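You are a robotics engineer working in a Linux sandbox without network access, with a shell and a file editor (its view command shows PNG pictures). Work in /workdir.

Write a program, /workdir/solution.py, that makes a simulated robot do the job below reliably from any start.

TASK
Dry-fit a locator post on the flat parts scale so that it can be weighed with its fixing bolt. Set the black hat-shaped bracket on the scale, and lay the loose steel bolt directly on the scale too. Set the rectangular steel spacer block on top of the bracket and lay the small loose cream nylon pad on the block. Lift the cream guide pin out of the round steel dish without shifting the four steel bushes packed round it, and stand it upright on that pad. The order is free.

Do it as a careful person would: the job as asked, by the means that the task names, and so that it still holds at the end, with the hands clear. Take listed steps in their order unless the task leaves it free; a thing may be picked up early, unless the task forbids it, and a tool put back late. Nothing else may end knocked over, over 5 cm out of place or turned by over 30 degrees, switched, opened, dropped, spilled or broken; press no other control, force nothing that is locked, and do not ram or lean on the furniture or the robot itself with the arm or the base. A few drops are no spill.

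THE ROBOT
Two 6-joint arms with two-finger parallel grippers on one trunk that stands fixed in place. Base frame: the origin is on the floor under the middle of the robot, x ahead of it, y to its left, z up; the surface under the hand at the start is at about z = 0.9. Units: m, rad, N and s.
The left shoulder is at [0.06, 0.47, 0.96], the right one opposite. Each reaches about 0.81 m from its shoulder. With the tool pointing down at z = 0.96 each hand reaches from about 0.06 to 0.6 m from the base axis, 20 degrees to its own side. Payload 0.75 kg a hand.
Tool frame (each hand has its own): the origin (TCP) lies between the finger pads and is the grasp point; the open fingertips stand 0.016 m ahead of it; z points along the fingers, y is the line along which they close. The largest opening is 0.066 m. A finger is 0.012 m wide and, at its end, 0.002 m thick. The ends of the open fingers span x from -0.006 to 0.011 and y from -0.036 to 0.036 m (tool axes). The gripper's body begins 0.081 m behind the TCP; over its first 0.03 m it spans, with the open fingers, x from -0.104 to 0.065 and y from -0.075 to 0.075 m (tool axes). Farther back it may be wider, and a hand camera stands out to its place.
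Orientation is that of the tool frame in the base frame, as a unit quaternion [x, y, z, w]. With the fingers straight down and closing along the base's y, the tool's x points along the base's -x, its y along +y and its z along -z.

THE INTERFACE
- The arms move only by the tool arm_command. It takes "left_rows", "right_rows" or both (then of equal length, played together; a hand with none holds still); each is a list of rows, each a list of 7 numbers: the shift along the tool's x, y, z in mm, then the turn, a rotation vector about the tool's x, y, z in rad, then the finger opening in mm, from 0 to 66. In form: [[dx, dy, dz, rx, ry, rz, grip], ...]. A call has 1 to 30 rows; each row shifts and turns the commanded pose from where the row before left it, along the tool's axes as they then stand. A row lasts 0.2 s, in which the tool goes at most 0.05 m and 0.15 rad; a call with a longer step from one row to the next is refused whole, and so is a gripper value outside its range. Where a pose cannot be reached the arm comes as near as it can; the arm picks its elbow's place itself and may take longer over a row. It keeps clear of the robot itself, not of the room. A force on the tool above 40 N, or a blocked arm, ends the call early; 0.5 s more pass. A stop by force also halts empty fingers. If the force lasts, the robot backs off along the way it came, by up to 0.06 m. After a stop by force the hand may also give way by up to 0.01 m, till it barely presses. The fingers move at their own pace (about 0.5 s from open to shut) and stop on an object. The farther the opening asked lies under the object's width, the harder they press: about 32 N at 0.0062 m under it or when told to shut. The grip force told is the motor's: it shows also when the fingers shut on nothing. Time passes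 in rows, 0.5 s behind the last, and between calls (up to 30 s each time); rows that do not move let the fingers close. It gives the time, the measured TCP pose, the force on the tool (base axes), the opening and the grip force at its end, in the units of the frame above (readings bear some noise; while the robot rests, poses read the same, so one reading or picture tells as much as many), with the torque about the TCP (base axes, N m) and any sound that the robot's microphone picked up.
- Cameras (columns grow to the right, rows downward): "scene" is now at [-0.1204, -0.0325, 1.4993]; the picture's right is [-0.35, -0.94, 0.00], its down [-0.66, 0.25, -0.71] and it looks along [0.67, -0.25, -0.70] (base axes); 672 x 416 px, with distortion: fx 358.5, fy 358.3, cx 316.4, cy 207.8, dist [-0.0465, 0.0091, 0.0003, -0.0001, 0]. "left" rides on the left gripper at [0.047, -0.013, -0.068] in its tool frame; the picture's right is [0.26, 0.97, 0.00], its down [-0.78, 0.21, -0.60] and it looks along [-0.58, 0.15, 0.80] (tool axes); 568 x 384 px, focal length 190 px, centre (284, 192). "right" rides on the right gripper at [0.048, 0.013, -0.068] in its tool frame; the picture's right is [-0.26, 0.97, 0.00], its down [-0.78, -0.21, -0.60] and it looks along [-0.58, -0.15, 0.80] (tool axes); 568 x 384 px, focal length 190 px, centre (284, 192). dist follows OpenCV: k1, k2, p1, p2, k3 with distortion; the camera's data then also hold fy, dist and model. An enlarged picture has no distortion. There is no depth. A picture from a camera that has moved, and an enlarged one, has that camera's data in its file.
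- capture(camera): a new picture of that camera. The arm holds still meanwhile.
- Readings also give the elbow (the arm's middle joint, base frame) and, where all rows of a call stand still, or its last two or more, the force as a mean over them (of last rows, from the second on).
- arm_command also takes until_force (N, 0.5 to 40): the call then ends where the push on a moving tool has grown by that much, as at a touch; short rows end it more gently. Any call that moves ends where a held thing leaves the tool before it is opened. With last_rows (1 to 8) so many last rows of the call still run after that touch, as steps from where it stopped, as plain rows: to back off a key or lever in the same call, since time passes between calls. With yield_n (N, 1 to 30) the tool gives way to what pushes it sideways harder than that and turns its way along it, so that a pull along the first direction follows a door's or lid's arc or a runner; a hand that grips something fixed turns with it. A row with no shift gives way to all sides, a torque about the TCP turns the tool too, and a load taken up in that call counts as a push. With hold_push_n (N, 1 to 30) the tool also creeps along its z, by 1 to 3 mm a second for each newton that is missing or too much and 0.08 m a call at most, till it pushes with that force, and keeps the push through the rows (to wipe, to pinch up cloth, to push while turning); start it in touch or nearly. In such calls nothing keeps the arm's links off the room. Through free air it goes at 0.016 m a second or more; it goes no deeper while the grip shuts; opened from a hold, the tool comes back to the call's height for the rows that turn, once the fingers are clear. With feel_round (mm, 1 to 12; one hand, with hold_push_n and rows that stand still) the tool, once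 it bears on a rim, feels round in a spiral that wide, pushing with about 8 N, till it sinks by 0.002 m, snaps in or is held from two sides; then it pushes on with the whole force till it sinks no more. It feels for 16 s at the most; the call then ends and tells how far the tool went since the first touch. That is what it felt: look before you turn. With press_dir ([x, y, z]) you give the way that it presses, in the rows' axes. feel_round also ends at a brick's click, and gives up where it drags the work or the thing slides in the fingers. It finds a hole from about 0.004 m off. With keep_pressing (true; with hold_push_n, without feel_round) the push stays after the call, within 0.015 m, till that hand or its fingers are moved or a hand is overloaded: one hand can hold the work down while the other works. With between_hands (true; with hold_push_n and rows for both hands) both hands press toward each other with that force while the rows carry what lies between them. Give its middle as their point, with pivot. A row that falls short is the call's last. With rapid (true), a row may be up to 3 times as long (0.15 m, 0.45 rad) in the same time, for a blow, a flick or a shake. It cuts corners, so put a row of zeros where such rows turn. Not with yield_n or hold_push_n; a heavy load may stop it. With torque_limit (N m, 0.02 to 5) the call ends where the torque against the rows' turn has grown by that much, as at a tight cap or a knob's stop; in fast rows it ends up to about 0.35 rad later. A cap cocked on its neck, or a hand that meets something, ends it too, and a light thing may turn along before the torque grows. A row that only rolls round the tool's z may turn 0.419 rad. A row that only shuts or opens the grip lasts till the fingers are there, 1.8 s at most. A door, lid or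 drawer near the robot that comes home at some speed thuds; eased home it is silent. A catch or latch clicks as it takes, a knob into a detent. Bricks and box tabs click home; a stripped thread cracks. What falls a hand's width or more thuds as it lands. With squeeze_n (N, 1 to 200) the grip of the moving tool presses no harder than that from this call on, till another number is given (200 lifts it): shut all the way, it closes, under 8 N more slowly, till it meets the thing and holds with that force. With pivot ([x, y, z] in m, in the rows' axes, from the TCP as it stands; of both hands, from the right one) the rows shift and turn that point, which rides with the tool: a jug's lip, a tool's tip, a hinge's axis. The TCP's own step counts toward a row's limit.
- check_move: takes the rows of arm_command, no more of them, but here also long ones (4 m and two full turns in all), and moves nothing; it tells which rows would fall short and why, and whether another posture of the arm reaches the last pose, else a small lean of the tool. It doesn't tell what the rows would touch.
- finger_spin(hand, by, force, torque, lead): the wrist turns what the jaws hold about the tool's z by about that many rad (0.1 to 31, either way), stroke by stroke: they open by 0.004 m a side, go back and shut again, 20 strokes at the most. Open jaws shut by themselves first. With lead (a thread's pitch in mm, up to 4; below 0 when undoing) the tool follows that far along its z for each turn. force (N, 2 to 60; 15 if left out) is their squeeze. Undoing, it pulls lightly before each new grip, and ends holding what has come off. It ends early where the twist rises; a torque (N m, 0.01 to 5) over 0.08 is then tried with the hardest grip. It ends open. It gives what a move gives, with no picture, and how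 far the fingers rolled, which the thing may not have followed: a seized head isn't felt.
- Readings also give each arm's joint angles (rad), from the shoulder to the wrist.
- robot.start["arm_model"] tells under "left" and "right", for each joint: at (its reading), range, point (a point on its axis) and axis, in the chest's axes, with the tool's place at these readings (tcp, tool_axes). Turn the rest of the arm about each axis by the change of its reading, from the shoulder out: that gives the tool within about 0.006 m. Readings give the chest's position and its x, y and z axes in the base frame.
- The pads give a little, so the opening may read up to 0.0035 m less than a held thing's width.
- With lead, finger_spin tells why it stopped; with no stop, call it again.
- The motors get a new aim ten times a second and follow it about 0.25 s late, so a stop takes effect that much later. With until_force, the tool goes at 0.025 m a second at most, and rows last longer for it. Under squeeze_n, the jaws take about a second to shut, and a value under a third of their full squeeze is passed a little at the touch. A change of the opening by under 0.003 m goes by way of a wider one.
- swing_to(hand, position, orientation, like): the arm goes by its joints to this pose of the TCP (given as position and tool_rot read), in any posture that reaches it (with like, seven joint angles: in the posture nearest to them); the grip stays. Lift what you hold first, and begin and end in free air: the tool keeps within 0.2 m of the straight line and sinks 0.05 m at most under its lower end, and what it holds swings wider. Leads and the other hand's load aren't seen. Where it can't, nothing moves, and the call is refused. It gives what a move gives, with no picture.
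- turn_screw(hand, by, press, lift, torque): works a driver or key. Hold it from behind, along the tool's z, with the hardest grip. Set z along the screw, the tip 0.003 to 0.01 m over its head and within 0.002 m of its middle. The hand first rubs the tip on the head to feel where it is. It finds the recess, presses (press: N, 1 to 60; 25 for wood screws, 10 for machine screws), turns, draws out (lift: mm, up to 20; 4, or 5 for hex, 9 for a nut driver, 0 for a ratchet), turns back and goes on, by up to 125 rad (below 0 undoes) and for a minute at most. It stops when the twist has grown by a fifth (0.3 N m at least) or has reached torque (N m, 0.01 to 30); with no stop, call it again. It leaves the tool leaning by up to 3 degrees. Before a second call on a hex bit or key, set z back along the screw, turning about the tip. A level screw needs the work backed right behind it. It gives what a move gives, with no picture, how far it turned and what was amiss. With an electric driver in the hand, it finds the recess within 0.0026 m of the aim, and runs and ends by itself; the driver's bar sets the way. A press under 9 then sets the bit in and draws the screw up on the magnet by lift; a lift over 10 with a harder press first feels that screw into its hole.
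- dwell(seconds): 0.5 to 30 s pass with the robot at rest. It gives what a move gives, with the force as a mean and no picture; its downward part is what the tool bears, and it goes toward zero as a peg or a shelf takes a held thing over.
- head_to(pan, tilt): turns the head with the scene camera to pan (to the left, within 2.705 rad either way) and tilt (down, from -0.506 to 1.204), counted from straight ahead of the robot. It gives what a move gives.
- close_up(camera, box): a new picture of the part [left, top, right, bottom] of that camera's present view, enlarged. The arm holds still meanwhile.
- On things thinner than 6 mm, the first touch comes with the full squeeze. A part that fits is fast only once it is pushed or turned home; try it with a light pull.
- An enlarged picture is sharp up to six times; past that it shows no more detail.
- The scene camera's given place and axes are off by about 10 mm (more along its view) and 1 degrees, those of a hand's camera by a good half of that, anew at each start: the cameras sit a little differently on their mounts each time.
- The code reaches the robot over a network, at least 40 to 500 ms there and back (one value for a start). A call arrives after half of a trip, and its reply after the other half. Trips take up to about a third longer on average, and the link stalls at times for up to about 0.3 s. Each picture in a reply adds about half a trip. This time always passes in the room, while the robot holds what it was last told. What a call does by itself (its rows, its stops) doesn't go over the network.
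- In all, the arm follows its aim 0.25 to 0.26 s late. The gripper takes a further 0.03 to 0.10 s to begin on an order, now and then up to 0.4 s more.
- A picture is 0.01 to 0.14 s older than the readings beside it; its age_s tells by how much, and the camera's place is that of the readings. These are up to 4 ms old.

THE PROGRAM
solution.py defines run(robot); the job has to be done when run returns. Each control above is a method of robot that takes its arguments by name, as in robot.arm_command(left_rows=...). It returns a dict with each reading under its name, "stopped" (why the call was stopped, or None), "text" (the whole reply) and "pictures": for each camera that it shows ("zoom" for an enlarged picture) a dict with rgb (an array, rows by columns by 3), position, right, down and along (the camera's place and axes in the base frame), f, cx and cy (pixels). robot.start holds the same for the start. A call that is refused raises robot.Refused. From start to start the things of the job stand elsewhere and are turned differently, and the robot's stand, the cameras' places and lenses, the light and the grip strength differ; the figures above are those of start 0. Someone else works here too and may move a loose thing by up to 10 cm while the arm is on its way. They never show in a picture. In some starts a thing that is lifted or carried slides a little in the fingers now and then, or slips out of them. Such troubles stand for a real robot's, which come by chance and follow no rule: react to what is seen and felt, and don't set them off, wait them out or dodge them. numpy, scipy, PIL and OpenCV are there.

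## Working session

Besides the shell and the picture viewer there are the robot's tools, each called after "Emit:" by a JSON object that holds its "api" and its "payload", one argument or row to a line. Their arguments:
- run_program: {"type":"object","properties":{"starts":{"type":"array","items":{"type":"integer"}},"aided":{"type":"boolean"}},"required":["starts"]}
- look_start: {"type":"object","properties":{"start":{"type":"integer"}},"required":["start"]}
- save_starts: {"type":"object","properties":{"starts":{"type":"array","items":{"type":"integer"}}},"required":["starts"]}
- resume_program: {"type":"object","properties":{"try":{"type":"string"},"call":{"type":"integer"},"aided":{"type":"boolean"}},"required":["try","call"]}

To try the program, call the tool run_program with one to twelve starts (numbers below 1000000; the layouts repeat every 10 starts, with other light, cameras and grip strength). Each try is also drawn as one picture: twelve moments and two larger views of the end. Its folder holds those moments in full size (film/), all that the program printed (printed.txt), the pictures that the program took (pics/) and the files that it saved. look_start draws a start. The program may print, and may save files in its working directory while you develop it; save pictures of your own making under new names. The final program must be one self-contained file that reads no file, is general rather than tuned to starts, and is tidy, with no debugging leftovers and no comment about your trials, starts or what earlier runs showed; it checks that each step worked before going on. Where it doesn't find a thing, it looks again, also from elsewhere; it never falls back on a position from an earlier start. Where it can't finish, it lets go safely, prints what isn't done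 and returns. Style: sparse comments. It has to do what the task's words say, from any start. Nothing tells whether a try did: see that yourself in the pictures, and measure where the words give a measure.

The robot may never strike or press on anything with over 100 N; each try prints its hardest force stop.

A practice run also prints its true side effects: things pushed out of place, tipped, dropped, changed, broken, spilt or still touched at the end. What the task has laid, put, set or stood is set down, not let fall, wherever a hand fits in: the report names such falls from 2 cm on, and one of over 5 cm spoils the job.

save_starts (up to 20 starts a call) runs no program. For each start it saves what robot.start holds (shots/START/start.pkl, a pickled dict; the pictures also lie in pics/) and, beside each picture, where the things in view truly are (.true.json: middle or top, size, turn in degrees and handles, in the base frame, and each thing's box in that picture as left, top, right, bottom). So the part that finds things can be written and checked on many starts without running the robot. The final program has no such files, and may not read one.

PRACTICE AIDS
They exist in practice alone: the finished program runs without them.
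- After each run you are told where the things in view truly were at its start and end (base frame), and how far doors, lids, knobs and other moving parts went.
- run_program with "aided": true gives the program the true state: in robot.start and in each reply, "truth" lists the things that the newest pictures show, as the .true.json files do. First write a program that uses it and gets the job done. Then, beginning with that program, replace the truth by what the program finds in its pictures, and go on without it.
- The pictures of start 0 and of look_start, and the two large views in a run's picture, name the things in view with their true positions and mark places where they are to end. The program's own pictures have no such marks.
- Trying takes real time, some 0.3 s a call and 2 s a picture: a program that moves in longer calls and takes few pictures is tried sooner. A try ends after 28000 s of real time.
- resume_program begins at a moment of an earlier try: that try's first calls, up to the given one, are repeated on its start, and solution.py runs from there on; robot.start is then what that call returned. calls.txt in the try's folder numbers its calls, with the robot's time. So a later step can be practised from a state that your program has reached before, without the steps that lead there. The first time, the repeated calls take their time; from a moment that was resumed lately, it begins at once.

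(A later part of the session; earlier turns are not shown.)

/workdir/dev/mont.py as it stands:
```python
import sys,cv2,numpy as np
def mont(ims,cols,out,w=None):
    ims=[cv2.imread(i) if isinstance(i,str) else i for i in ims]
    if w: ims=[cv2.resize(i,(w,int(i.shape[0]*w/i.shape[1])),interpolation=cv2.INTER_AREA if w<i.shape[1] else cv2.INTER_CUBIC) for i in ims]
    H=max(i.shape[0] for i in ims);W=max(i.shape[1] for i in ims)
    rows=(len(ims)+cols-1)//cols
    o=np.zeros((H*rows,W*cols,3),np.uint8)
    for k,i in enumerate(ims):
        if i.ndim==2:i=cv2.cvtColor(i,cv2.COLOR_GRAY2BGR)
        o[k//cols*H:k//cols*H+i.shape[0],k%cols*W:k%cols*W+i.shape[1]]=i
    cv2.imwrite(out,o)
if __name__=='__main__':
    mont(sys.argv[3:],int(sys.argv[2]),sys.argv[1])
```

Emit:
{"api": "run_program", "payload": {
  "starts": [20,21,22,23,24,25,26,27,28,29],
  "aided": false
}}

```text
start 20: the program ran to its end; ended at 331 s after 155 calls; force stops 0; side effects: none; picture: runs/013_start20/film.png
truly, at the start (base frame, m): black hat bracket middle [0.371, -0.284, 0.911], turned 108.0 degrees; parts scale pan top [0.44, -0.05, 0.918], turned 90.0 degrees; bolt middle [0.34, -0.407, 0.909], turned 107.0 degrees; low steel spacer block middle [0.484, -0.18, 0.908], turned 117.0 degrees; spare nylon rest pad middle [0.584, -0.251, 0.907], turned -162.0 degrees; nylon guide pin middle [0.468, 0.15, 0.969], turned 90.0 degrees; steel spacer bush middle [0.468, 0.188, 0.929], turned 90.0 degrees; steel spacer bush middle [0.468, 0.112, 0.929], turned 90.0 degrees; steel spacer bush middle [0.43, 0.15, 0.929], turned 90.0 degrees; steel spacer bush middle [0.506, 0.15, 0.929], turned 90.0 degrees; measuring jug middle [0.44, -0.58, 0.972], turned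 120.0 degrees; steel parts dish middle [0.468, 0.15, 0.921], turned 90.0 degrees; parts scale middle [0.458, -0.05, 0.909], turned 90.0 degrees
truly, at the end (base frame, m): black hat bracket middle [0.418, -0.049, 0.929], turned 90.0 degrees; parts scale pan top [0.44, -0.05, 0.918], turned 90.0 degrees; bolt middle [0.488, -0.079, 0.927], turned -91.0 degrees; low steel spacer block middle [0.418, -0.048, 0.948], turned 90.0 degrees; spare nylon rest pad middle [0.417, -0.048, 0.963], turned 180.0 degrees; nylon guide pin middle [0.418, -0.047, 1.025], turned 31.0 degrees; steel spacer bush middle [0.468, 0.188, 0.929], turned 90.0 degrees; steel spacer bush middle [0.468, 0.112, 0.929], turned 90.0 degrees; steel spacer bush middle [0.43, 0.15, 0.929], turned 90.0 degrees; steel spacer bush middle [0.506, 0.15, 0.929], turned 90.0 degrees; measuring jug middle [0.44, -0.58, 0.972], turned 120.0 degrees; lid middle [0.46, -0.85, 1.16], turned 110.0 degrees
truly, parts that move: parts scale tare button slides from 0 (shut) to 2 (open) mm: -0 at the start, -0 to -0 on the way, -0 at the end
the right arm stopped: stopped in row 11 (right hand): the held thing left the tool; the commanded pose is now the measured one
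calls 156 real 668 {'swing_to': 5, 'capture': 66, 'close_up': 44, 'arm_command': 419} ['[90] TROUBLE the right arm stopped: stopped in row 11 (right hand): the held thing left the tool; the commanded pose is now the measured one']

start 21: the program ran to its end; ended at 336 s after 142 calls; force stops 0; side effects: none; picture: runs/013_start21/film.png
truly, at the start (base frame, m): black hat bracket middle [0.47, -0.282, 0.911], turned -33.0 degrees; parts scale pan top [0.487, 0.0, 0.918], turned 90.0 degrees; bolt middle [0.383, -0.127, 0.909], turned 150.0 degrees; low steel spacer block middle [0.366, -0.19, 0.908], turned -129.0 degrees; spare nylon rest pad middle [0.704, -0.167, 0.907], turned 166.0 degrees; nylon guide pin middle [0.515, 0.2, 0.969], turned 90.0 degrees; steel spacer bush middle [0.515, 0.238, 0.929], turned 90.0 degrees; steel spacer bush middle [0.515, 0.162, 0.929], turned 90.0 degrees; steel spacer bush middle [0.477, 0.2, 0.929], turned 90.0 degrees; steel spacer bush middle [0.553, 0.2, 0.929], turned 90.0 degrees; parts scale middle [0.505, 0.0, 0.909], turned 90.0 degrees; steel parts dish middle [0.515, 0.2, 0.921], turned 90.0 degrees; measuring jug middle [0.49, -0.53, 0.972], turned 120.0 degrees; parts scale tare button middle [0.591, 0.055, 0.919], slid to -0.0 (shut 0.0, open 0.002)
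truly, at the end (base frame, m): black hat bracket middle [0.457, -0.009, 0.929], turned 90.0 degrees; parts scale pan top [0.487, 0.0, 0.918], turned 90.0 degrees; bolt middle [0.527, -0.031, 0.927], turned -91.0 degrees; low steel spacer block middle [0.462, -0.006, 0.948], turned -2.0 degrees; spare nylon rest pad middle [0.46, -0.006, 0.963], turned -91.0 degrees; nylon guide pin middle [0.46, -0.006, 1.025], turned 103.0 degrees; steel spacer bush middle [0.515, 0.238, 0.929], turned 90.0 degrees; steel spacer bush middle [0.515, 0.162, 0.929], turned 90.0 degrees; steel spacer bush middle [0.477, 0.2, 0.929], turned 90.0 degrees; steel spacer bush middle [0.553, 0.2, 0.929], turned 90.0 degrees; measuring jug middle [0.49, -0.53, 0.972], turned 120.0 degrees; lid middle [0.51, -0.8, 1.16], turned 110.0 degrees
truly, parts that move: parts scale tare button slides from 0 (shut) to 2 (open) mm: -0 at the start, -0 to -0 on the way, -0 at the end
the bracket has shifted
calls 143 real 679 {'capture': 67, 'close_up': 27, 'arm_command': 444} ['[30] TROUBLE the bracket has shifted']

start 22: the program ran to its end; ended at 319 s after 136 calls; force stops 0; side effects: none; picture: runs/013_start22/film.png
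truly, at the start (base frame, m): black hat bracket middle [0.453, -0.41, 0.911], turned -179.0 degrees; parts scale pan top [0.384, -0.05, 0.918], turned 90.0 degrees; bolt middle [0.312, -0.256, 0.909], turned -89.0 degrees; low steel spacer block middle [0.396, -0.21, 0.908], turned -120.0 degrees; spare nylon rest pad middle [0.534, -0.285, 0.907], turned 110.0 degrees; nylon guide pin middle [0.412, 0.15, 0.969], turned 90.0 degrees; steel spacer bush middle [0.412, 0.188, 0.929], turned 90.0 degrees; steel spacer bush middle [0.412, 0.112, 0.929], turned 90.0 degrees; steel spacer bush middle [0.374, 0.15, 0.929], turned 90.0 degrees; steel spacer bush middle [0.45, 0.15, 0.929], turned 90.0 degrees; measuring jug middle [0.44, -0.58, 0.972], turned 120.0 degrees; steel parts dish middle [0.412, 0.15, 0.921], turned 90.0 degrees; parts scale middle [0.402, -0.05, 0.909], turned 90.0 degrees; deionised water jug middle [0.46, -0.85, 1.034], turned 110.0 degrees
truly, at the end (base frame, m): black hat bracket middle [0.386, -0.058, 0.929], turned 179.0 degrees; parts scale pan top [0.384, -0.05, 0.918], turned 90.0 degrees; bolt middle [0.358, 0.001, 0.927], turned 178.0 degrees; low steel spacer block middle [0.389, -0.057, 0.948], turned 178.0 degrees; spare nylon rest pad middle [0.389, -0.057, 0.963], turned 87.0 degrees; nylon guide pin middle [0.389, -0.057, 1.025], turned 26.0 degrees; steel spacer bush middle [0.412, 0.188, 0.929], turned 90.0 degrees; steel spacer bush middle [0.412, 0.112, 0.929], turned 90.0 degrees; steel spacer bush middle [0.374, 0.15, 0.929], turned 90.0 degrees; steel spacer bush middle [0.45, 0.15, 0.929], turned 90.0 degrees; measuring jug middle [0.44, -0.58, 0.972], turned 120.0 degrees; steel parts dish middle [0.412, 0.15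, 0.921], turned 90.0 degrees
truly, parts that move: parts scale tare button slides from 0 (shut) to 2 (open) mm: -0 at the start, -0 to -0 on the way, -0 at the end
the pad has shifted
calls 137 real 642 {'capture': 80, 'close_up': 30, 'arm_command': 409} ['[86] TROUBLE the pad has shifted']

start 23: the program ran to its end; ended at 307 s after 136 calls; force stops 0; side effects: none; picture: runs/013_start23/film.png
truly, at the start (base frame, m): black hat bracket middle [0.551, -0.357, 0.911], turned -1.0 degrees; parts scale pan top [0.492, -0.115, 0.918], turned 90.0 degrees; bolt middle [0.346, -0.339, 0.909], turned -104.0 degrees; low steel spacer block middle [0.49, -0.253, 0.908], turned 166.0 degrees; spare nylon rest pad middle [0.611, -0.266, 0.907], turned 167.0 degrees; nylon guide pin middle [0.52, 0.085, 0.969], turned 90.0 degrees; steel spacer bush middle [0.52, 0.123, 0.929], turned 90.0 degrees; steel spacer bush middle [0.52, 0.047, 0.929], turned 90.0 degrees; steel spacer bush middle [0.482, 0.085, 0.929], turned 90.0 degrees; lid middle [0.46, -0.8, 1.16], turned 110.0 degrees; deionised water jug middle [0.46, -0.8, 1.034], turned 110.0 degrees; measuring jug middle [0.44, -0.53, 0.972], turned 120.0 degrees; steel parts dish middle [0.52, 0.085, 0.921], turned 90.0 degrees
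truly, at the end (base frame, m): black hat bracket middle [0.452, -0.096, 0.929], turned 90.0 degrees; bolt middle [0.523, -0.145, 0.927], turned -91.0 degrees; low steel spacer block middle [0.455, -0.093, 0.948], turned 179.0 degrees; spare nylon rest pad middle [0.452, -0.093, 0.963], turned 178.0 degrees; nylon guide pin middle [0.454, -0.093, 1.025], turned 104.0 degrees; steel spacer bush middle [0.52, 0.123, 0.929], turned 90.0 degrees; steel spacer bush middle [0.52, 0.047, 0.929], turned 90.0 degrees; steel spacer bush middle [0.482, 0.085, 0.929], turned 90.0 degrees; steel spacer bush middle [0.558, 0.085, 0.929], turned 90.0 degrees; measuring jug middle [0.44, -0.53, 0.972], turned 120.0 degrees; lid middle [0.46, -0.8, 1.16], turned 110.0 degrees; deionised water jug middle [0.46, -0.8, 1.034], turned 110.0 degrees
truly, parts that move: parts scale tare button slides from 0 (shut) to 2 (open) mm: -0 at the start, -0 to -0 on the way, -0 at the end
calls 137 real 606 {'capture': 67, 'close_up': 28, 'arm_command': 390} []

start 24: the program ran to its end; ended at 351 s after 156 calls; force stops 0; side effects: none; picture: runs/013_start24/film.png
truly, at the start (base frame, m): black hat bracket middle [0.545, -0.284, 0.911], turned -129.0 degrees; parts scale pan top [0.421, -0.05, 0.918], turned 90.0 degrees; bolt middle [0.315, -0.381, 0.909], turned 112.0 degrees; low steel spacer block middle [0.396, -0.254, 0.908], turned -86.0 degrees; spare nylon rest pad middle [0.546, -0.185, 0.907], turned -179.0 degrees; nylon guide pin middle [0.449, 0.15, 0.969], turned 90.0 degrees; steel spacer bush middle [0.449, 0.188, 0.929], turned 90.0 degrees; steel spacer bush middle [0.449, 0.112, 0.929], turned 90.0 degrees; steel spacer bush middle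 [0.411, 0.15, 0.929], turned 90.0 degrees; steel spacer bush middle [0.487, 0.15, 0.929], turned 90.0 degrees; measuring jug middle [0.44, -0.58, 0.972], turned 120.0 degrees; parts scale middle [0.439, -0.05, 0.909], turned 90.0 degrees; steel parts dish middle [0.449, 0.15, 0.921], turned 90.0 degrees; parts scale tare button middle [0.525, 0.005, 0.919], slid to -0.0 (shut 0.0, open 0.002); lid middle [0.46, -0.85, 1.16], turned 110.0 degrees; deionised water jug middle [0.46, -0.85, 1.034], turned 110.0 degrees
truly, at the end (base frame, m): black hat bracket middle [0.422, -0.058, 0.929], turned 180.0 degrees; parts scale pan top [0.421, -0.05, 0.918], turned 90.0 degrees; bolt middle [0.394, 0.0, 0.927], turned -1.0 degrees; low steel spacer block middle [0.425, -0.057, 0.948], turned -91.0 degrees; spare nylon rest pad middle [0.425, -0.057, 0.963], turned -180.0 degrees; nylon guide pin middle [0.425, -0.057, 1.025], turned 90.0 degrees; steel spacer bush middle [0.449, 0.188, 0.929], turned 90.0 degrees; steel spacer bush middle [0.449, 0.112, 0.929], turned 90.0 degrees; steel spacer bush middle [0.411, 0.15, 0.929], turned 90.0 degrees; steel spacer bush middle [0.487, 0.15, 0.929], turned 90.0 degrees; measuring jug middle [0.44, -0.58, 0.972], turned 120.0 degrees; lid middle [0.46, -0.85, 1.16], turned 110.0 degrees; steel parts dish middle [0.449, 0.15, 0.921], turned 90.0 degrees
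truly, parts that move: parts scale tare button slides from 0 (shut) to 2 (open) mm: -0 at the start, -0 to -0 on the way, -0 at the end
calls 157 real 733 {'capture': 72, 'close_up': 80, 'arm_command': 405} []

start 25: the program ran to its end; ended at 439 s after 225 calls; force stops 0; side effects: none; picture: runs/013_start25/film.png
truly, at the start (base frame, m): black hat bracket middle [0.556, -0.382, 0.911], turned 134.0 degrees; parts scale pan top [0.492, -0.099, 0.918], turned 90.0 degrees; bolt middle [0.386, -0.403, 0.909], turned 66.0 degrees; low steel spacer block middle [0.479, -0.289, 0.908], turned 83.0 degrees; spare nylon rest pad middle [0.565, -0.279, 0.907], turned 130.0 degrees; nylon guide pin middle [0.52, 0.101, 0.969], turned 90.0 degrees; steel spacer bush middle [0.52, 0.139, 0.929], turned 90.0 degrees; steel spacer bush middle [0.52, 0.063, 0.929], turned 90.0 degrees; steel spacer bush middle [0.482, 0.101, 0.929], turned 90.0 degrees; steel spacer bush middle [0.558, 0.101, 0.929], turned 90.0 degrees; measuring jug middle [0.44, -0.58, 0.972], turned 120.0 degrees; parts scale middle [0.51, -0.099, 0.909], turned 90.0 degrees; steel parts dish middle [0.52, 0.101, 0.921], turned 90.0 degrees
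truly, at the end (base frame, m): black hat bracket middle [0.484, -0.057, 0.929], turned 180.0 degrees; parts scale pan top [0.492, -0.099, 0.918], turned 90.0 degrees; bolt middle [0.473, -0.137, 0.923], turned 1.0 degrees; low steel spacer block middle [0.487, -0.051, 0.948], turned 178.0 degrees; spare nylon rest pad middle [0.488, -0.052, 0.963], turned 178.0 degrees; nylon guide pin middle [0.49, -0.053, 1.025], turned 32.0 degrees; steel spacer bush middle [0.52, 0.139, 0.929], turned 90.0 degrees; steel spacer bush middle [0.52, 0.063, 0.929], turned 90.0 degrees; steel spacer bush middle [0.482, 0.101, 0.929], turned 90.0 degrees; steel spacer bush middle [0.558, 0.101, 0.929], turned 90.0 degrees; measuring jug middle [0.44, -0.58, 0.972], turned 120.0 degrees; lid middle [0.46, -0.85, 1.16], turned 110.0 degrees
truly, parts that move: parts scale tare button slides from 0 (shut) to 2 (open) mm: -0 at the start, -0 to -0 on the way, -0 at the end
the right arm stopped: stopped in row 17 (right hand): the held thing left the tool; the commanded pose is now the measured one
the right arm stopped: stopped in row 14 (right hand): the held thing left the tool; the commanded pose is now the measured one
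the right arm stopped: stopped in row 11 (right hand): the held thing left the tool; the commanded pose is now the measured one
calls 226 real 913 {'swing_to': 8, 'capture': 71, 'close_up': 111, 'arm_command': 525} ['[40] TROUBLE the right arm stopped: stopped in row 17 (right hand): the held thing left the tool; the commanded pose is now the measured one', '[67] TROUBLE the right arm stopped: stopped in row 14 (right hand): the held thing left the tool; the commanded pose is now the measured one', '[114] TROUBLE the right arm stopped: stopped in row 11 (right hand): the held thing left the tool; the commanded pose is now the measured one']

start 26: the program ran to its end; ended at 292 s after 131 calls; force stops 0; side effects: none; picture: runs/013_start26/film.png
truly, at the start (base frame, m): black hat bracket middle [0.485, -0.346, 0.911], turned 31.0 degrees; parts scale pan top [0.492, -0.091, 0.918], turned 90.0 degrees; bolt middle [0.396, -0.374, 0.909], turned -102.0 degrees; low steel spacer block middle [0.346, -0.19, 0.908], turned -131.0 degrees; spare nylon rest pad middle [0.71, -0.234, 0.907], turned -178.0 degrees; nylon guide pin middle [0.52, 0.109, 0.969], turned 90.0 degrees; steel spacer bush middle [0.52, 0.147, 0.929], turned 90.0 degrees; steel spacer bush middle [0.52, 0.071, 0.929], turned 90.0 degrees; steel spacer bush middle [0.482, 0.109, 0.929], turned 90.0 degrees; steel spacer bush middle [0.558, 0.109, 0.929], turned 90.0 degrees; steel parts dish middle [0.52, 0.109, 0.921], turned 90.0 degrees; parts scale middle [0.51, -0.091, 0.909], turned 90.0 degrees; parts scale tare button middle [0.596, -0.036, 0.919], slid to -0.0 (shut 0.0, open 0.002); measuring jug middle [0.44, -0.58, 0.972], turned 120.0 degrees
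truly, at the end (base frame, m): black hat bracket middle [0.464, -0.08, 0.929], turned 90.0 degrees; parts scale pan top [0.492, -0.091, 0.918], turned 90.0 degrees; bolt middle [0.529, -0.112, 0.927], turned 89.0 degrees; low steel spacer block middle [0.467, -0.079, 0.948], turned -180.0 degrees; spare nylon rest pad middle [0.471, -0.076, 0.963], turned 179.0 degrees; nylon guide pin middle [0.468, -0.076, 1.025], turned 105.0 degrees; steel spacer bush middle [0.52, 0.147, 0.929], turned 90.0 degrees; steel spacer bush middle [0.52, 0.071, 0.929], turned 90.0 degrees; steel spacer bush middle [0.482, 0.109, 0.929], turned 90.0 degrees; steel spacer bush middle [0.558, 0.109, 0.929], turned 90.0 degrees; measuring jug middle [0.44, -0.58, 0.972], turned 120.0 degrees; lid middle [0.46, -0.85, 1.16], turned 110.0 degrees
truly, parts that move: parts scale tare button slides from 0 (shut) to 2 (open) mm: -0 at the start, -0 to -0 on the way, -0 at the end
calls 132 real 606 {'capture': 61, 'close_up': 30, 'arm_command': 379} []

start 27: the program ran to its end; ended at 335 s after 157 calls; force stops 0; side effects: none; picture: runs/013_start27/film.png
truly, at the start (base frame, m): black hat bracket middle [0.469, -0.323, 0.911], turned 96.0 degrees; parts scale pan top [0.423, -0.05, 0.918], turned 90.0 degrees; bolt middle [0.372, -0.365, 0.909], turned -147.0 degrees; low steel spacer block middle [0.534, -0.209, 0.908], turned 10.0 degrees; spare nylon rest pad middle [0.617, -0.204, 0.907], turned 133.0 degrees; nylon guide pin middle [0.451, 0.15, 0.969], turned 90.0 degrees; steel spacer bush middle [0.451, 0.188, 0.929], turned 90.0 degrees; steel spacer bush middle [0.451, 0.112, 0.929], turned 90.0 degrees; steel spacer bush middle [0.413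, 0.15, 0.929], turned 90.0 degrees; steel spacer bush middle [0.489, 0.15, 0.929], turned 90.0 degrees; parts scale middle [0.441, -0.05, 0.909], turned 90.0 degrees; steel parts dish middle [0.451, 0.15, 0.921], turned 90.0 degrees; parts scale tare button middle [0.527, 0.005, 0.919], slid to -0.0 (shut 0.0, open 0.002); measuring jug middle [0.44, -0.58, 0.972], turned 120.0 degrees
truly, at the end (base frame, m): black hat bracket middle [0.424, -0.041, 0.929], turned 0.0 degrees; parts scale pan top [0.423, -0.05, 0.918], turned 90.0 degrees; bolt middle [0.403, -0.099, 0.927], turned 179.0 degrees; low steel spacer block middle [0.425, -0.039, 0.948], turned 90.0 degrees; spare nylon rest pad middle [0.425, -0.038, 0.963], turned 89.0 degrees; nylon guide pin middle [0.425, -0.038, 1.025], turned 29.0 degrees; steel spacer bush middle [0.451, 0.188, 0.929], turned 90.0 degrees; steel spacer bush middle [0.451, 0.112, 0.929], turned 90.0 degrees; steel spacer bush middle [0.413, 0.15, 0.929], turned 90.0 degrees; steel spacer bush middle [0.489, 0.15, 0.929], turned 90.0 degrees; measuring jug middle [0.44, -0.58, 0.972], turned 120.0 degrees; lid middle [0.46, -0.85, 1.16], turned 110.0 degrees
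truly, parts that move: parts scale tare button slides from 0 (shut) to 2 (open) mm: -0 at the start, -0 to -0 on the way, -0 at the end
the bracket is not where it was
calls 158 real 733 {'capture': 63, 'close_up': 74, 'arm_command': 412} ['[31] TROUBLE the bracket is not where it was']

start 28: the program ran to its end; ended at 317 s after 139 calls; force stops 0; side effects: none; picture: runs/013_start28/film.png
truly, at the start (base frame, m): black hat bracket middle [0.5, -0.203, 0.911], turned 107.0 degrees; parts scale pan top [0.455, -0.05, 0.918], turned 90.0 degrees; bolt middle [0.317, -0.327, 0.909], turned 26.0 degrees; low steel spacer block middle [0.45, -0.344, 0.908], turned -16.0 degrees; spare nylon rest pad middle [0.631, -0.252, 0.907], turned -20.0 degrees; nylon guide pin middle [0.483, 0.15, 0.969], turned 90.0 degrees; steel spacer bush middle [0.483, 0.188, 0.929], turned 90.0 degrees; steel spacer bush middle [0.483, 0.112, 0.929], turned 90.0 degrees; steel spacer bush middle [0.445, 0.15, 0.929], turned 90.0 degrees; steel spacer bush middle [0.521, 0.15, 0.929], turned 90.0 degrees; measuring jug middle [0.44, -0.58, 0.972], turned 120.0 degrees; parts scale middle [0.473, -0.05, 0.909], turned 90.0 degrees; steel parts dish middle [0.483, 0.15, 0.921], turned 90.0 degrees
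truly, at the end (base frame, m): black hat bracket middle [0.456, -0.04, 0.929], turned 0.0 degrees; parts scale pan top [0.455, -0.05, 0.918], turned 90.0 degrees; bolt middle [0.424, -0.1, 0.927], turned -2.0 degrees; low steel spacer block middle [0.458, -0.036, 0.948], turned 90.0 degrees; spare nylon rest pad middle [0.459, -0.036, 0.963], turned 89.0 degrees; nylon guide pin middle [0.457, -0.039, 1.025], turned 128.0 degrees; steel spacer bush middle [0.483, 0.188, 0.929], turned 90.0 degrees; steel spacer bush middle [0.483, 0.112, 0.929], turned 90.0 degrees; steel spacer bush middle [0.445, 0.15, 0.929], turned 90.0 degrees; steel spacer bush middle [0.521, 0.15, 0.929], turned 90.0 degrees; measuring jug middle [0.44, -0.58, 0.972], turned 120.0 degrees; lid middle [0.46, -0.85, 1.16], turned 110.0 degrees
truly, parts that move: parts scale tare button slides from 0 (shut) to 2 (open) mm: -0 at the start, -0 to -0 on the way, -0 at the end
calls 140 real 620 {'capture': 67, 'close_up': 29, 'arm_command': 407} []

start 29: the program ran to its end; ended at 369 s after 138 calls; force stops 0; side effects: none; picture: runs/013_start29/film.png
truly, at the start (base frame, m): black hat bracket middle [0.534, -0.399, 0.911], turned 88.0 degrees; parts scale pan top [0.437, -0.05, 0.918], turned 90.0 degrees; bolt middle [0.306, -0.385, 0.909], turned -138.0 degrees; low steel spacer block middle [0.338, -0.261, 0.908], turned -89.0 degrees; spare nylon rest pad middle [0.547, -0.24, 0.907], turned -169.0 degrees; nylon guide pin middle [0.465, 0.15, 0.969], turned 90.0 degrees; steel spacer bush middle [0.465, 0.188, 0.929], turned 90.0 degrees; steel spacer bush middle [0.465, 0.112, 0.929], turned 90.0 degrees; steel spacer bush middle [0.427, 0.15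, 0.929], turned 90.0 degrees; steel spacer bush middle [0.503, 0.15, 0.929], turned 90.0 degrees; measuring jug middle [0.44, -0.58, 0.972], turned 120.0 degrees; parts scale middle [0.455, -0.05, 0.909], turned 90.0 degrees; steel parts dish middle [0.465, 0.15, 0.921], turned 90.0 degrees; parts scale tare button middle [0.541, 0.005, 0.919], slid to -0.0 (shut 0.0, open 0.002)
truly, at the end (base frame, m): black hat bracket middle [0.439, -0.059, 0.929], turned 180.0 degrees; parts scale pan top [0.437, -0.05, 0.918], turned 90.0 degrees; bolt middle [0.41, -0.002, 0.927], turned -3.0 degrees; low steel spacer block middle [0.442, -0.056, 0.948], turned -2.0 degrees; spare nylon rest pad middle [0.442, -0.055, 0.963], turned 178.0 degrees; nylon guide pin middle [0.443, -0.057, 1.025], turned 101.0 degrees; steel spacer bush middle [0.465, 0.188, 0.929], turned 90.0 degrees; steel spacer bush middle [0.465, 0.112, 0.929], turned 90.0 degrees; steel spacer bush middle [0.427, 0.15, 0.929], turned 90.0 degrees; steel spacer bush middle [0.503, 0.15, 0.929], turned 90.0 degrees; measuring jug middle [0.44, -0.58, 0.972], turned 120.0 degrees; lid middle [0.46, -0.85, 1.16], turned 110.0 degrees
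truly, parts that move: parts scale tare button slides from 0 (shut) to 2 (open) mm: -0 at the start, -0 to -0 on the way, -0 at the end
calls 139 real 681 {'capture': 84, 'close_up': 30, 'arm_command': 443} []
```

```bash
cd /workdir; cp solution.py dev/solution_013.py; ls runs/013_start25/film | head -20; echo; sed -n 1,75p runs/013_start24/trace.txt | cut -c1-150 | grep -v "see head $"
```

```text
00_0s.png
01_17s.png
02_59s.png
03_79s.png
04_110s.png
05_133s.png
06_172s.png
07_204s.png
08_259s.png
09_306s.png
10_388s.png
11_439s.png

[7] see head  post 0.88
[8] see head  post 0.77
[8] see head  scale 0.86
[8] see head  scale 0.89
[8] see head  dish 0.85
[8] see head  dish 0.84
[8] see head  pin 0.89
[9] see head  pin 0.91
[9] see head  bracket 0.85
[10] see head  bracket 0.90
[10] see head  pad 0.81
[11] see head  pad 0.91
[11] see head  block 0.66
[12] see head  block 0.72
[12] see head  block 0.40
[13] see head  block 0.40
[13] see head  block 0.17
[13] see head  block 0.68
[14] see head  block 0.70
[14] see head  block 0.46
[15] see head  block 0.37
[15] see head  block 0.37
[16] see head  block 0.38
[16] see head  block 0.66
[17] see head  block 0.68
[17] see head  block 0.68
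[18] see head  block 0.71
[18] see head  block 0.41
[19] see head  block 0.26
[19] see head  block 0.48
[20] see head  block 0.36
[20] see head  block 0.45
[21] see head  block 0.45
[21] see head  block 0.45
[22] see head  block 0.49
[22] see head  block 0.67
[23] see head  block 0.74
[23] see head  block 0.60
[24] see head  block 0.79
[24] see head  block 0.41
[25] see head  block 0.40
[25] see head  block 0.51
[26] see head  block 0.36
[26] see head  block 0.61
[27] see head  block 0.75
[27] see head  block 0.71
[28] see head  block 0.72
[28] see head  bolt 0.61
[29] see head  bolt 0.68
[29] see head  bolt 0.59
[30] see head  bolt 0.47
[30] see head  bolt 0.48
[31] see head  bolt 0.32
[31] see head  bolt 0.63
[32] see head  bolt 0.87
[32] see head  post 0.88 scale 0.88 dish 0.89 pin 0.92 bracket 0.84 pad 0.81 block 0.68 bolt 0.56
[32] see head  scale 0.89 dish 0.89 pin 0.88 pad 0.82
[32] see head  post 0.88 scale 1.00 bracket 0.84 pad 0.83 block 0.69 bolt 0.54
[32] plan bracket right cost 0.1 (0.0) w 0.044 [ 543.  -270.1  925.9] pitch 22 yaw 51 -> [418.1 -43.3 944. ] pitch 22 yaw 0
[33] drive right 371mm miss [-1.9  1.2 -2.7] q [  6.1  -2.9  12.7  -1.7 -11.6   7.9] F [2.5 4.6 2.1]
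[34] eye True [98.9 97.1] [ 1.3 -3.1 -1.3  4.9  1.8 10.1]
[34] see right  post 0.78 scale 0.83 dish 0.66 pin 0.60 bracket 0.82 pad 0.99 block 0.83 | tool moved [2.8 1.5 0.2][-1.  -1.2  0.2]
[35] drive right 24mm miss [ 0.4 -2.4  4.3] q [ -2.  -14.1   5.8  -5.   -6.2  -4. ] F [5.  6.  7.9]
[36] see right  scale 0.88 dish 0.97 bracket 0.81 pad 0.99 block 0.82 bolt 0.70 | tool moved [-2.3 -0.8  0.8][ 0.2 -0.2 -0.2]
[37] drive right 254mm miss [ 0.8 -0.2 -1. ] q [-1.1  5.2 -5.1  0.3  3.7  1. ] F [-0.1 -0.4 -2.2]
[38] fingers (np.float64(0.066),) 0.0659 0.1
[39] see right  post 0.67 scale 1.00 bracket 0.94 pad 0.93 | tool moved [ 0.8 -2.7 -0.9][-0.2  0.   0.3]
[40] drive right 54mm miss [ 0.3 -0.1  0.6] q [-0.6  2.4 -6.6 -0.4  7.6 -4.4] F [11.8  2.8  3.4]
[41] see right  post 0.75 scale 1.00 bracket 0.95 pad 0.94 | tool moved [-0.1 -0.3  0.1][-0.1 -0.2 -0.1]
[42] drive right 25mm miss [-0.  -0.2  0. ] q [-0.8  1.  -2.2  0.6  3.8  1.7] F [9.9 2.4 0.9]
[43] see right  post 0.83 bracket 0.88 pad 0.94 | tool moved [-0.2  0.1 -0.3][-0.1 -0.  -0. ]
[44] fingers (0.0,) 0.0429 33.2
```

View /workdir/runs/013_start25/film.png

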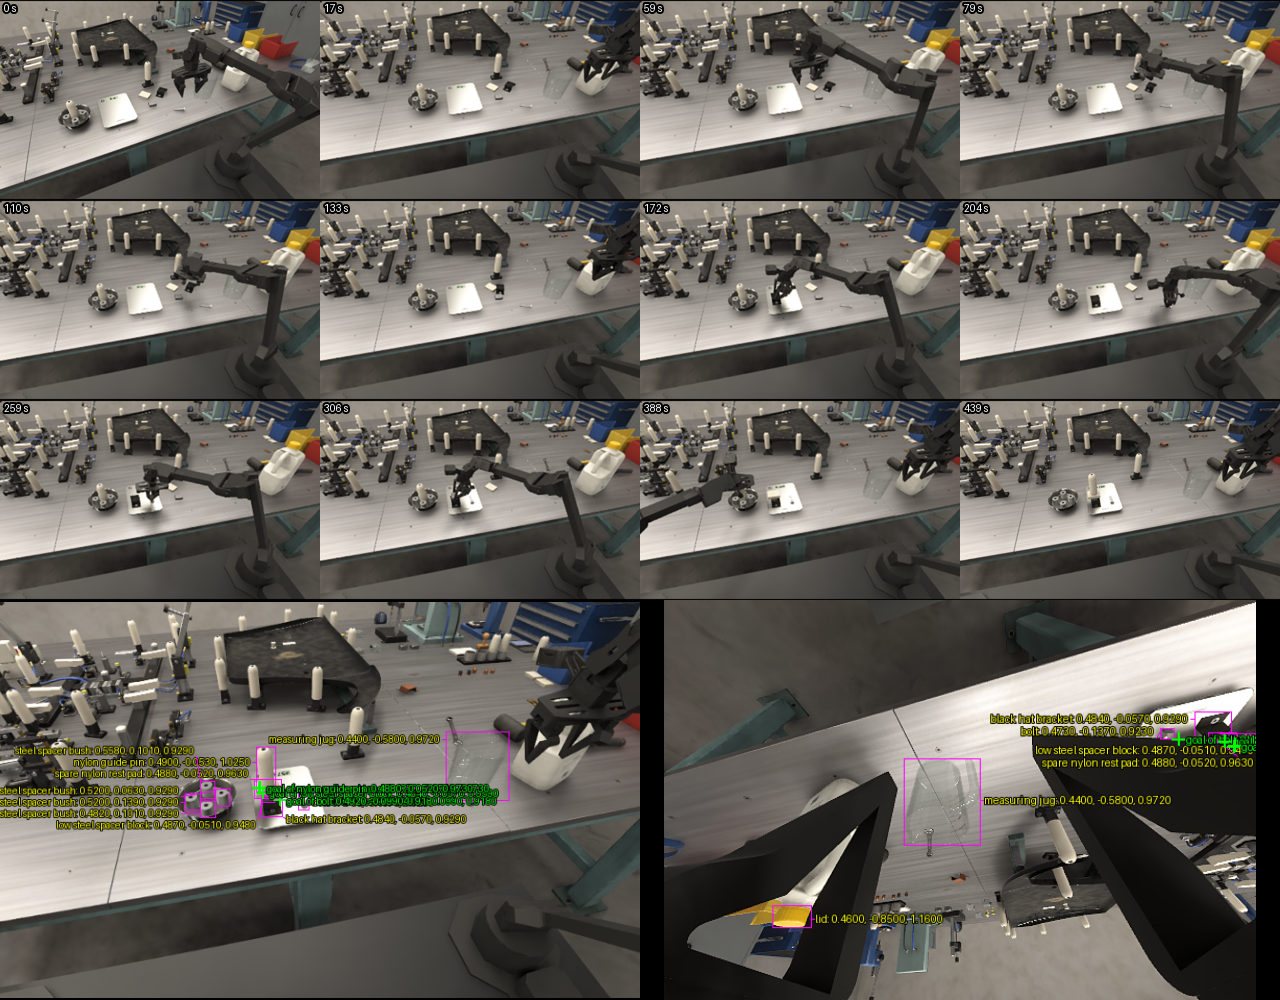

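```bash
cd /workdir && ls runs/013_start25/pics/*zoom.png | tail -6; tail -12 runs/013_start25/trace.txt | cut -c1-170; f=$(ls runs/013_start25/pics/*zoom.png | tail -4); python3 dev/mont.py view/m2.png 2 $f; grep -n "bolt" runs/013_start25/trace.txt | sed -n '/plan bolt/,$p' | cut -c1-190 | head -40
```

```text
runs/013_start25/pics/149_zoom.png
runs/013_start25/pics/150_zoom.png
runs/013_start25/pics/151_zoom.png
runs/013_start25/pics/259_zoom.png
runs/013_start25/pics/260_zoom.png
runs/013_start25/pics/261_zoom.png
[213] see left  scale 0.87 pin 0.84 inhand[0.  0.  0.1][ 0.1 -0.2 -0. ] bolt 0.28 pad 0.83 | tool moved [-0.  -0.2 -0.2][0.1 0.1 0.1]
[214] drive left 8mm miss [ 0.1 -0.4  3.8] q [ -1.   -0.4 -10.7   6.3   7.1  -5.6] F [ 4.3 -5.3  0.4]
[215] drive left 5mm miss [ 0.7 -0.1  5.3] q [ -0.3  -1.7 -12.    7.1   7.   -4.3] F [  9.6 -11.9   4.7]
[216] drive left 6mm miss [ 0.2 -0.4  2.9] q [ 0.3  0.6 -9.2 -1.1  6.3  1.4] F [ 10.6 -13.5   5.2]
[217] see left  scale 0.83 pin 0.78 inhand[ 0.1 -0.  -0.1][ 0.   0.2 -0. ] bolt 0.36 pad 0.70 | tool moved [-0.1  0.2  0.3][0. 0. 0.]
[218] fingers (0.0564,) 0.056 0.0
[219] drive left 51mm miss [ 1.1  1.7 -0.1] q [ 3.  -2.4  3.9 -0.3 -0.8  5.2] F [ 4.6 -4.6  1.8]
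[220] see left  post 0.97 scale 0.80 bolt 0.88 pin 0.94 | tool moved [-0.4  0.1  0.3][ 0.1 -0.1 -0.1]
[222] drive left 540mm miss [1.5 0.3 0. ] q [  2.4  -2.7   3.3   0.5 -11.4   0.4] F [ 2.5 -0.3  9.1]
[223] see head  scale 0.99 dish 0.90 bolt 0.83 pad 0.94 pin 0.86
[224] see head  scale 0.99 bracket 0.83 bolt 0.73 block 0.78 pad 0.95 pin 0.84
[225] see head  scale 0.88 dish 0.92 bracket 0.78 block 0.94 pad 0.91 pin 0.91
142:[102] plan bolt right cost 0.2 (0.1) w 0.0096 [ 382.3 -410.7  919. ] pitch -0 yaw 69 -> [ 469.  -151.6  936.7] pitch 0 yaw -0
145:[105] see right  scale 0.69 dish 0.52 pin 0.66 block 0.68 bolt 0.73 bracket 0.70 | tool moved [-0.5 -0.8  0.4][-0.  -0.1  0.1]
147:[107] see right  scale 0.73 pad 0.93 block 0.73 bolt 0.86 bracket 0.73 | tool moved [-0.  -0.1 -0. ][-0.1 -0.2  0.1]
150:[110] see right  scale 0.82 pad 0.96 block 0.79 bolt 0.78 bracket 0.72 | tool moved [-0.  -0.   0.2][-0.1  0.   0. ]
153:[113] see right  scale 0.74 block 0.60 bolt 0.77 inhand[ 0.2 -0.2  0.3][-0.1  0.4 -0.2] | tool moved [ 0.1 -0.1  0.1][ 0.  -0.1 -0. ]
154:[113] plan bolt right cost 0.1 (0.0) w 0.0084 [ 381.8 -410.7  958.2] pitch -0 yaw 67 -> [ 469.8 -151.8  936.2] pitch 0 yaw -0
167:[126] see head  bolt 0.53
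168:[127] see head  bolt 0.81
170:[128] plan bolt right cost 0.0 (0.0) w 0.0096 [ 391.4 -333.5  918.8] pitch 12 yaw 24 -> [ 466.4 -142.4  936.5] pitch 12 yaw -0
173:[131] see right  post 0.76 pad 0.81 block 0.68 bolt 0.82 | tool moved [ 0.2  0.1 -0. ][0.  0.1 0.1]
175:[133] see right  post 0.74 pad 0.85 block 0.67 bolt 0.79 | tool moved [0.3 0.3 0.1][-0.   0.1  0. ]
177:[135] see right  post 0.73 pad 0.92 block 0.78 bolt 0.79 | tool moved [ 0.2  0.1 -0.1][-0.   0.1  0. ]
180:[138] see right  bolt 0.64 inhand[-0.2 -0.3  0.2][-0.2 -0.6 -0.2] | tool moved [-0. -0.  0.][-0.  0. -0.]
181:[138] see right  bolt 0.64 inhand[-0.3 -0.2  0. ][-0.3 -0.9 -0.3] | tool moved [-0.  0.  0.][-0.  0. -0.]
182:[138] plan bolt right cost 0.0 (0.0) w 0.0084 [ 390.5 -333.3  959.3] pitch 12 yaw 23 -> [ 466.5 -142.   935.9] pitch 11 yaw -0
184:[140] see right  scale 1.00 block 0.62 bracket 0.87 bolt 0.68 inhand[0.1 0.1 0.3][-0.3  0.8 -0.4] | tool moved [-0.2 -0.1  0.4][-0.1 -0.  -0.1]
185:[140] see right  scale 1.00 block 0.62 bracket 0.87 bolt 0.63 inhand[0.1 0.2 0.9][-0.4  1.4 -0.6] | tool moved [-0.2 -0.1  0.4][-0.1 -0.  -0.1]
187:[142] see right  scale 1.00 block 0.61 bracket 0.80 bolt 0.67 inhand[0.2 0.2 0.1][-0.1  0.8 -0.1] | tool moved [ 0.1  0.  -0.2][-0.  0.  0.]
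188:[142] see right  scale 1.00 block 0.61 bracket 0.80 bolt 0.67 inhand[0.3 0.2 0.5][-0.3  1.7 -0.2] | tool moved [ 0.1  0.  -0.2][-0.  0.  0.]
190:[144] see right  scale 1.00 block 0.66 bracket 0.89 bolt 0.69 inhand[ 0.1  0.1 -0.2][-0.2  0.5 -0. ] | tool moved [-0.1  0.1 -0. ][-0.  0.  0.]
191:[144] see right  scale 1.00 block 0.66 bracket 0.89 bolt 0.71 inhand[ 0.1  0.1 -0.2][-0.5  0.5  0.1] | tool moved [-0.1  0.1 -0. ][-0.  0.  0.]
194:[147] see right  scale 0.96 block 0.59 bracket 0.94 bolt 0.79 | tool moved [-0.  -0.4  0.3][ 0.   0.  -0.1]
198:[150] see right  post 0.85 scale 0.97 pad 0.93 block 0.80 bolt 0.75 | tool moved [ 0.4 -0.2 -0.3][ 0.  -0.  -0.1]
223:[174] see right  post 0.74 scale 0.99 pad 0.97 bolt 0.81 | tool moved [-0.4 -0.4 -0.1][-0.  -0.1  0. ]
246:[194] see left  post 0.72 scale 0.83 dish 0.90 pin 0.88 bracket 0.76 bolt 0.69 pad 0.58 | tool moved [0.3 0.3 2. ][-0.8  0.1 -3.1]
264:[211] see left  scale 0.82 pin 0.88 inhand[0.3 0.1 0.4][ 0.1 -0.9 -0.3] bolt 0.52 | tool moved [-0.   0.   0.3][-0.1 -0.   0.3]
266:[213] see left  scale 0.87 pin 0.84 inhand[0.  0.  0.1][ 0.1 -0.2 -0. ] bolt 0.28 pad 0.83 | tool moved [-0.  -0.2 -0.2][0.1 0.1 0.1]
270:[217] see left  scale 0.83 pin 0.78 inhand[ 0.1 -0.  -0.1][ 0.   0.2 -0. ] bolt 0.36 pad 0.70 | tool moved [-0.1  0.2  0.3][0. 0. 0.]
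273:[220] see left  post 0.97 scale 0.80 bolt 0.88 pin 0.94 | tool moved [-0.4  0.1  0.3][ 0.1 -0.1 -0.1]
275:[223] see head  scale 0.99 dish 0.90 bolt 0.83 pad 0.94 pin 0.86
276:[224] see head  scale 0.99 bracket 0.83 bolt 0.73 block 0.78 pad 0.95 pin 0.84
```

View /workdir/view/m2.png

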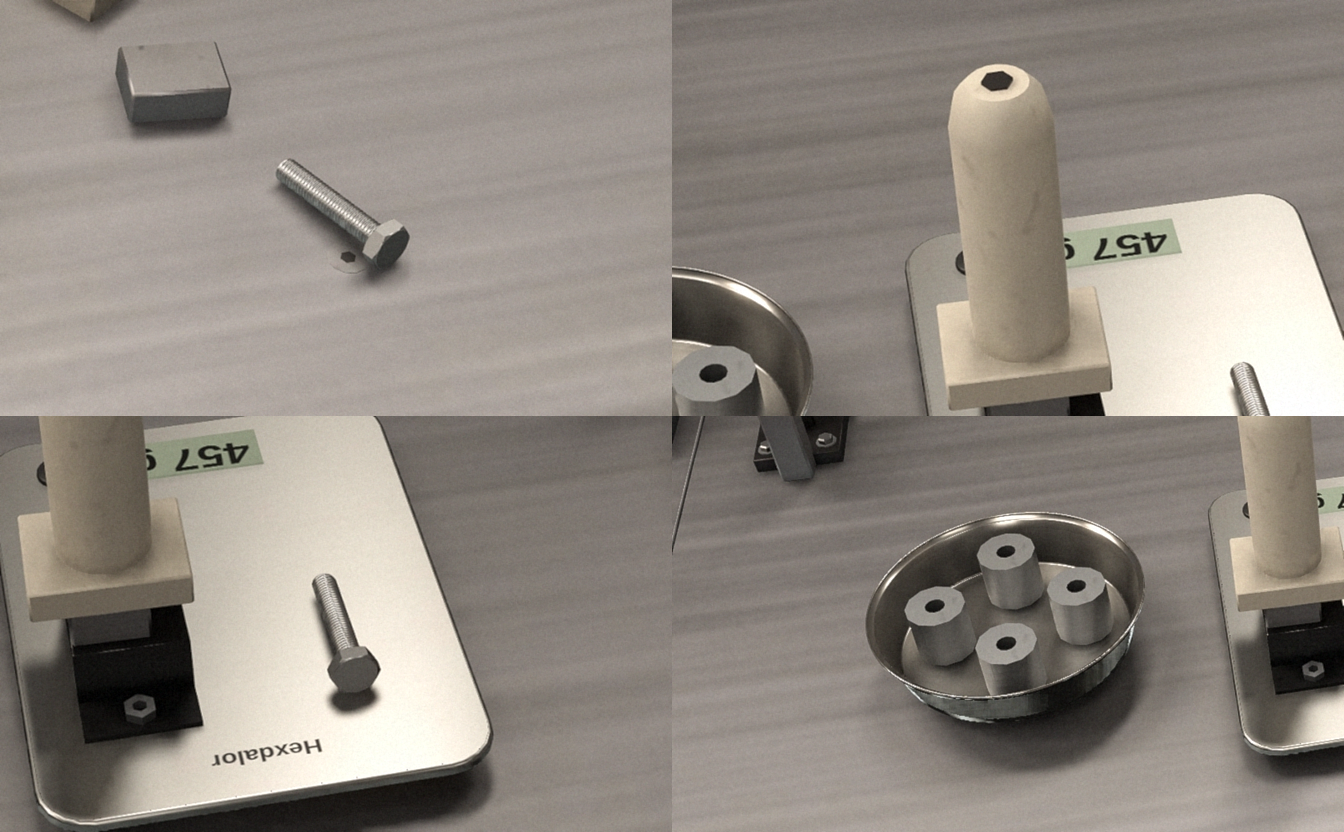

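```bash
cd /workdir && sed -n '/plan block right/,/plan pad/p' runs/012_start5/trace.txt | cut -c1-230 | tail -22;  sed -n '/plan block right/,/plan pad/p' runs/012_start9/trace.txt | cut -c1-230 | tail -14
```

```text
[86] drive right 52mm miss [ 0.3  0.4 -2. ] q [ 0.4  6.8 -4.   2.2  3.5  2.5] F [ 0.8 -0.3 -3.2]
[87] see right  post 0.87 scale 1.00 pad 0.93[-1.3 -0.8  0.4] block 0.86[-1.2 -0.3  0.1] bolt 0.68[-0.6 -0.4 -0.3] | tool moved [ 0.1  0.4 -0.5][0.1 0.  0. ]
[88] drive right 3mm miss [ 0.   2.6 -1. ] q [ 4.2  4.5 -2.5  0.6 -2.6  4.1] F [ 3.5  2.1 -0.6]
[89] drive right 3mm miss [-0.3  0.5  0.6] q [ 0.1 -1.8  0.   4.1 -0.7 -7.8] F [5.9 4.5 1.8]
[90] drive right 24mm miss [-0.7  0.5 -1.4] q [ 1.2  2.6  0.   3.   1.1 -1.4] F [-0.1 -1.  -2.1]
[91] see right  post 0.87 scale 1.00 pad 0.95[-1.4 -0.9  0.5] block 0.78[-1.1 -0.3  0.4] | tool moved [ 0.1  0.  -0.3][ 0. -0. -0.]
[92] fingers (0.0,) 0.0394 32.2
[93] drive right 40mm miss [-0.1 -0.3 -0.6] q [ 0.7  1.8 -0.8 -2.5  3.5  5.3] F [-4.4 -3.5 -6.5]
[94] see right  post 0.82 scale 0.86 block 0.85[-3.1  0.1  2. ] inhand[ 0.9  0.6 -1.8][-0.4  0.2  0.1] bolt 0.89[-0.7 -0.6 -0.3] | tool moved [-0.1 -0.2  0. ][-0.1  0.1 -0. ]
[94] plan block right cost 0.0 (0.0) w 0.0394 [ 471.8 -289.   957. ] pitch 32 yaw -7 -> [484.4 -74.6 956.4] pitch 32 yaw 90
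[96] drive right 218mm miss [-0.1 -0.1  3.1] q [  3.3  -7.2   0.5 -11.1  -2.7   1.7] F [-4.9 -3.  -4.8]
[97] see right  scale 0.95 dish 0.72 pin 0.82[ 0.8 -0.4  0.1] block 0.89[-1.2 -3.6  1.9] inhand[ 0.5  0.1 -0.5][-0.4  0.7  0.1] bracket 0.84[-0.7 -1.2  0.2] | tool moved [ 0.2 -0.2 -0.1][0.1 0.1 0. ]
[98] drive right 19mm miss [ 0.2 -0.7 -0.2] q [-0.1 -0.4  0.2 -4.   0.5 -0.3] F [-10.4  -6.4  -7.2]
[99] see right  scale 0.93 dish 0.69 pin 0.89[ 0.7 -0.5  0.2] block 0.93[-1.8 -3.6  2.2] inhand[ 0.   0.2 -0.1][-0.3 -0.2 -0.3] bracket 0.88[-0.7 -1.3  0.2] | tool moved [ 0.2 -0.  -0.1][0.1 0.  0. ]
[100] drive right 8mm miss [0.6 1.6 2.3] q [ 0.1 -0.2 -4.   6.7 -2.4  3.2] F [11.6  6.6  1.5]
[101] drive right 3mm miss [0.7 1.2 3.3] q [-0.7 -4.4  1.2  9.  -7.   5.4] F [-9.6 -5.3 -4.4]
[102] drive right 4mm miss [0.5 1.2 4.2] q [-1.1 -3.7 -3.4  9.1 -0.6  6.1] F [12.7  8.   3.5]
[103] see right  scale 0.81 dish 0.74 pin 0.80[ 0.7 -0.6  0.2] block 0.90[-1.7 -3.7  1.9] inhand[-0.1  0.1 -0.1][-0.   1.1  0. ] bracket 0.88[-0.7 -1.3  0.2] | tool moved [-0.3  0.2  0.1][ 0.  0. -0.]
[104] fingers (0.061399999999999996,) 0.0614 0.0
[105] drive right 54mm miss [ 0.3 -0.2 -0.2] q [-0.9 -0.6  2.5  2.  -3.  -0. ] F [-5.6 -2.5 -2.2]
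[106] see right  scale 0.87 dish 0.82 pin 0.84[ 0.9 -0.6  0.2] bracket 0.86[-0.5 -1.2  0.1] block 0.92[-0.5 -1.3  0.5] | tool moved [ 0.1 -0.3 -0.1][-0.1 -0.1  0. ]
[106] plan pad right cost 0.1 (0.1) w 0.046 [ 559.5 -283.6  919.1] pitch 32 yaw 40 -> [480.2 -65.2 975.1] pitch 32 yaw -1
[74] see right  scale 0.86 dish 0.78 pin 0.81[-2.2  5.6 -0.1] block 0.92[-0.5  3.6  3.3] inhand[ 0.1  0.4 -2.3][-0.1 -2.8 -0.1] bracket 0.90[ 0.5  5.4 -0.1] | tool moved [-0.  -0.2 -0.1][0.  0.1 0. ]
[75] drive right 3mm miss [ 1.6 -0.2  2.2] q [-3.2  1.3 -8.9  2.3  5.1 -3.9] F [12.9 11.3  3.7]
[76] drive right 3mm miss [ 0.6 -1.2 -2.3] q [-1.6 -0.1  7.3 -1.8 -6.1 -3.1] F [ 7.1  5.6 -2.4]
[77] drive right 3mm miss [-0.5  1.4  2.1] q [ 1.1 -0.2 -5.7  3.5  3.  -1.7] F [12.  11.8  3.5]
[78] drive right 3mm miss [ 1.2 -1.8 -2.1] q [-2.3  0.9  4.4 -4.6 -2.9  3.1] F [10.1  8.9  0.9]
[79] drive right 3mm miss [-0.7  0.4 -0.8] q [ 0.   0.3  2.5  4.1 -1.6 -3.1] F [ 0.2  1.6 -2.3]
[80] drive right 7mm miss [0.3 0.4 4.3] q [-1.1 -4.7 -5.1  3.5  3.6  3.3] F [-12.2 -11.   -6.9]
[81] drive right 5mm miss [0.9 1.6 5.1] q [ -0.3  -1.5 -12.7   3.6   5.9   3.2] F [11.1  9.   6.6]
[82] drive right 6mm miss [0.7 0.9 6.4] q [  1.2  -3.3 -15.2  -3.6  11.4   6.2] F [-16.6 -16.2  -8.1]
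[83] see right  scale 0.87 dish 0.79 pin 0.83[-2.1  5.7 -0. ] block 0.94[-0.2  3.8  1.8] inhand[ 0.2 -0.1  2. ][-0.1  3.  -0.1] bracket 0.89[ 0.5  5.4 -0.1] | tool moved [-0.2 -0.2 -0. ][0. 0. 0.]
[84] fingers (0.0615,) 0.0613 0.1
[85] drive right 56mm miss [-0.1  0.7 -2. ] q [ 1.6  5.1 -2.8 -1.7  1.5  3. ] F [7.3 6.7 2.7]
[86] see right  scale 0.94 dish 0.87 pin 0.78[-2.2  5.8 -0. ] bracket 0.90[ 0.6  5.4 -0.1] bolt 0.51[-0.4  5.9 -0.7] block 0.92[-0.2  5.6  0. ] | tool moved [ 0.1 -0.6 -0.1][-0.  -0.1 -0.1]
[86] plan pad right cost 0.3 (0.3) w 0.046 [ 550.2 -236.6  919.1] pitch 22 yaw -258 -> [439.8 -53.2 975.2] pitch 22 yaw 90
```

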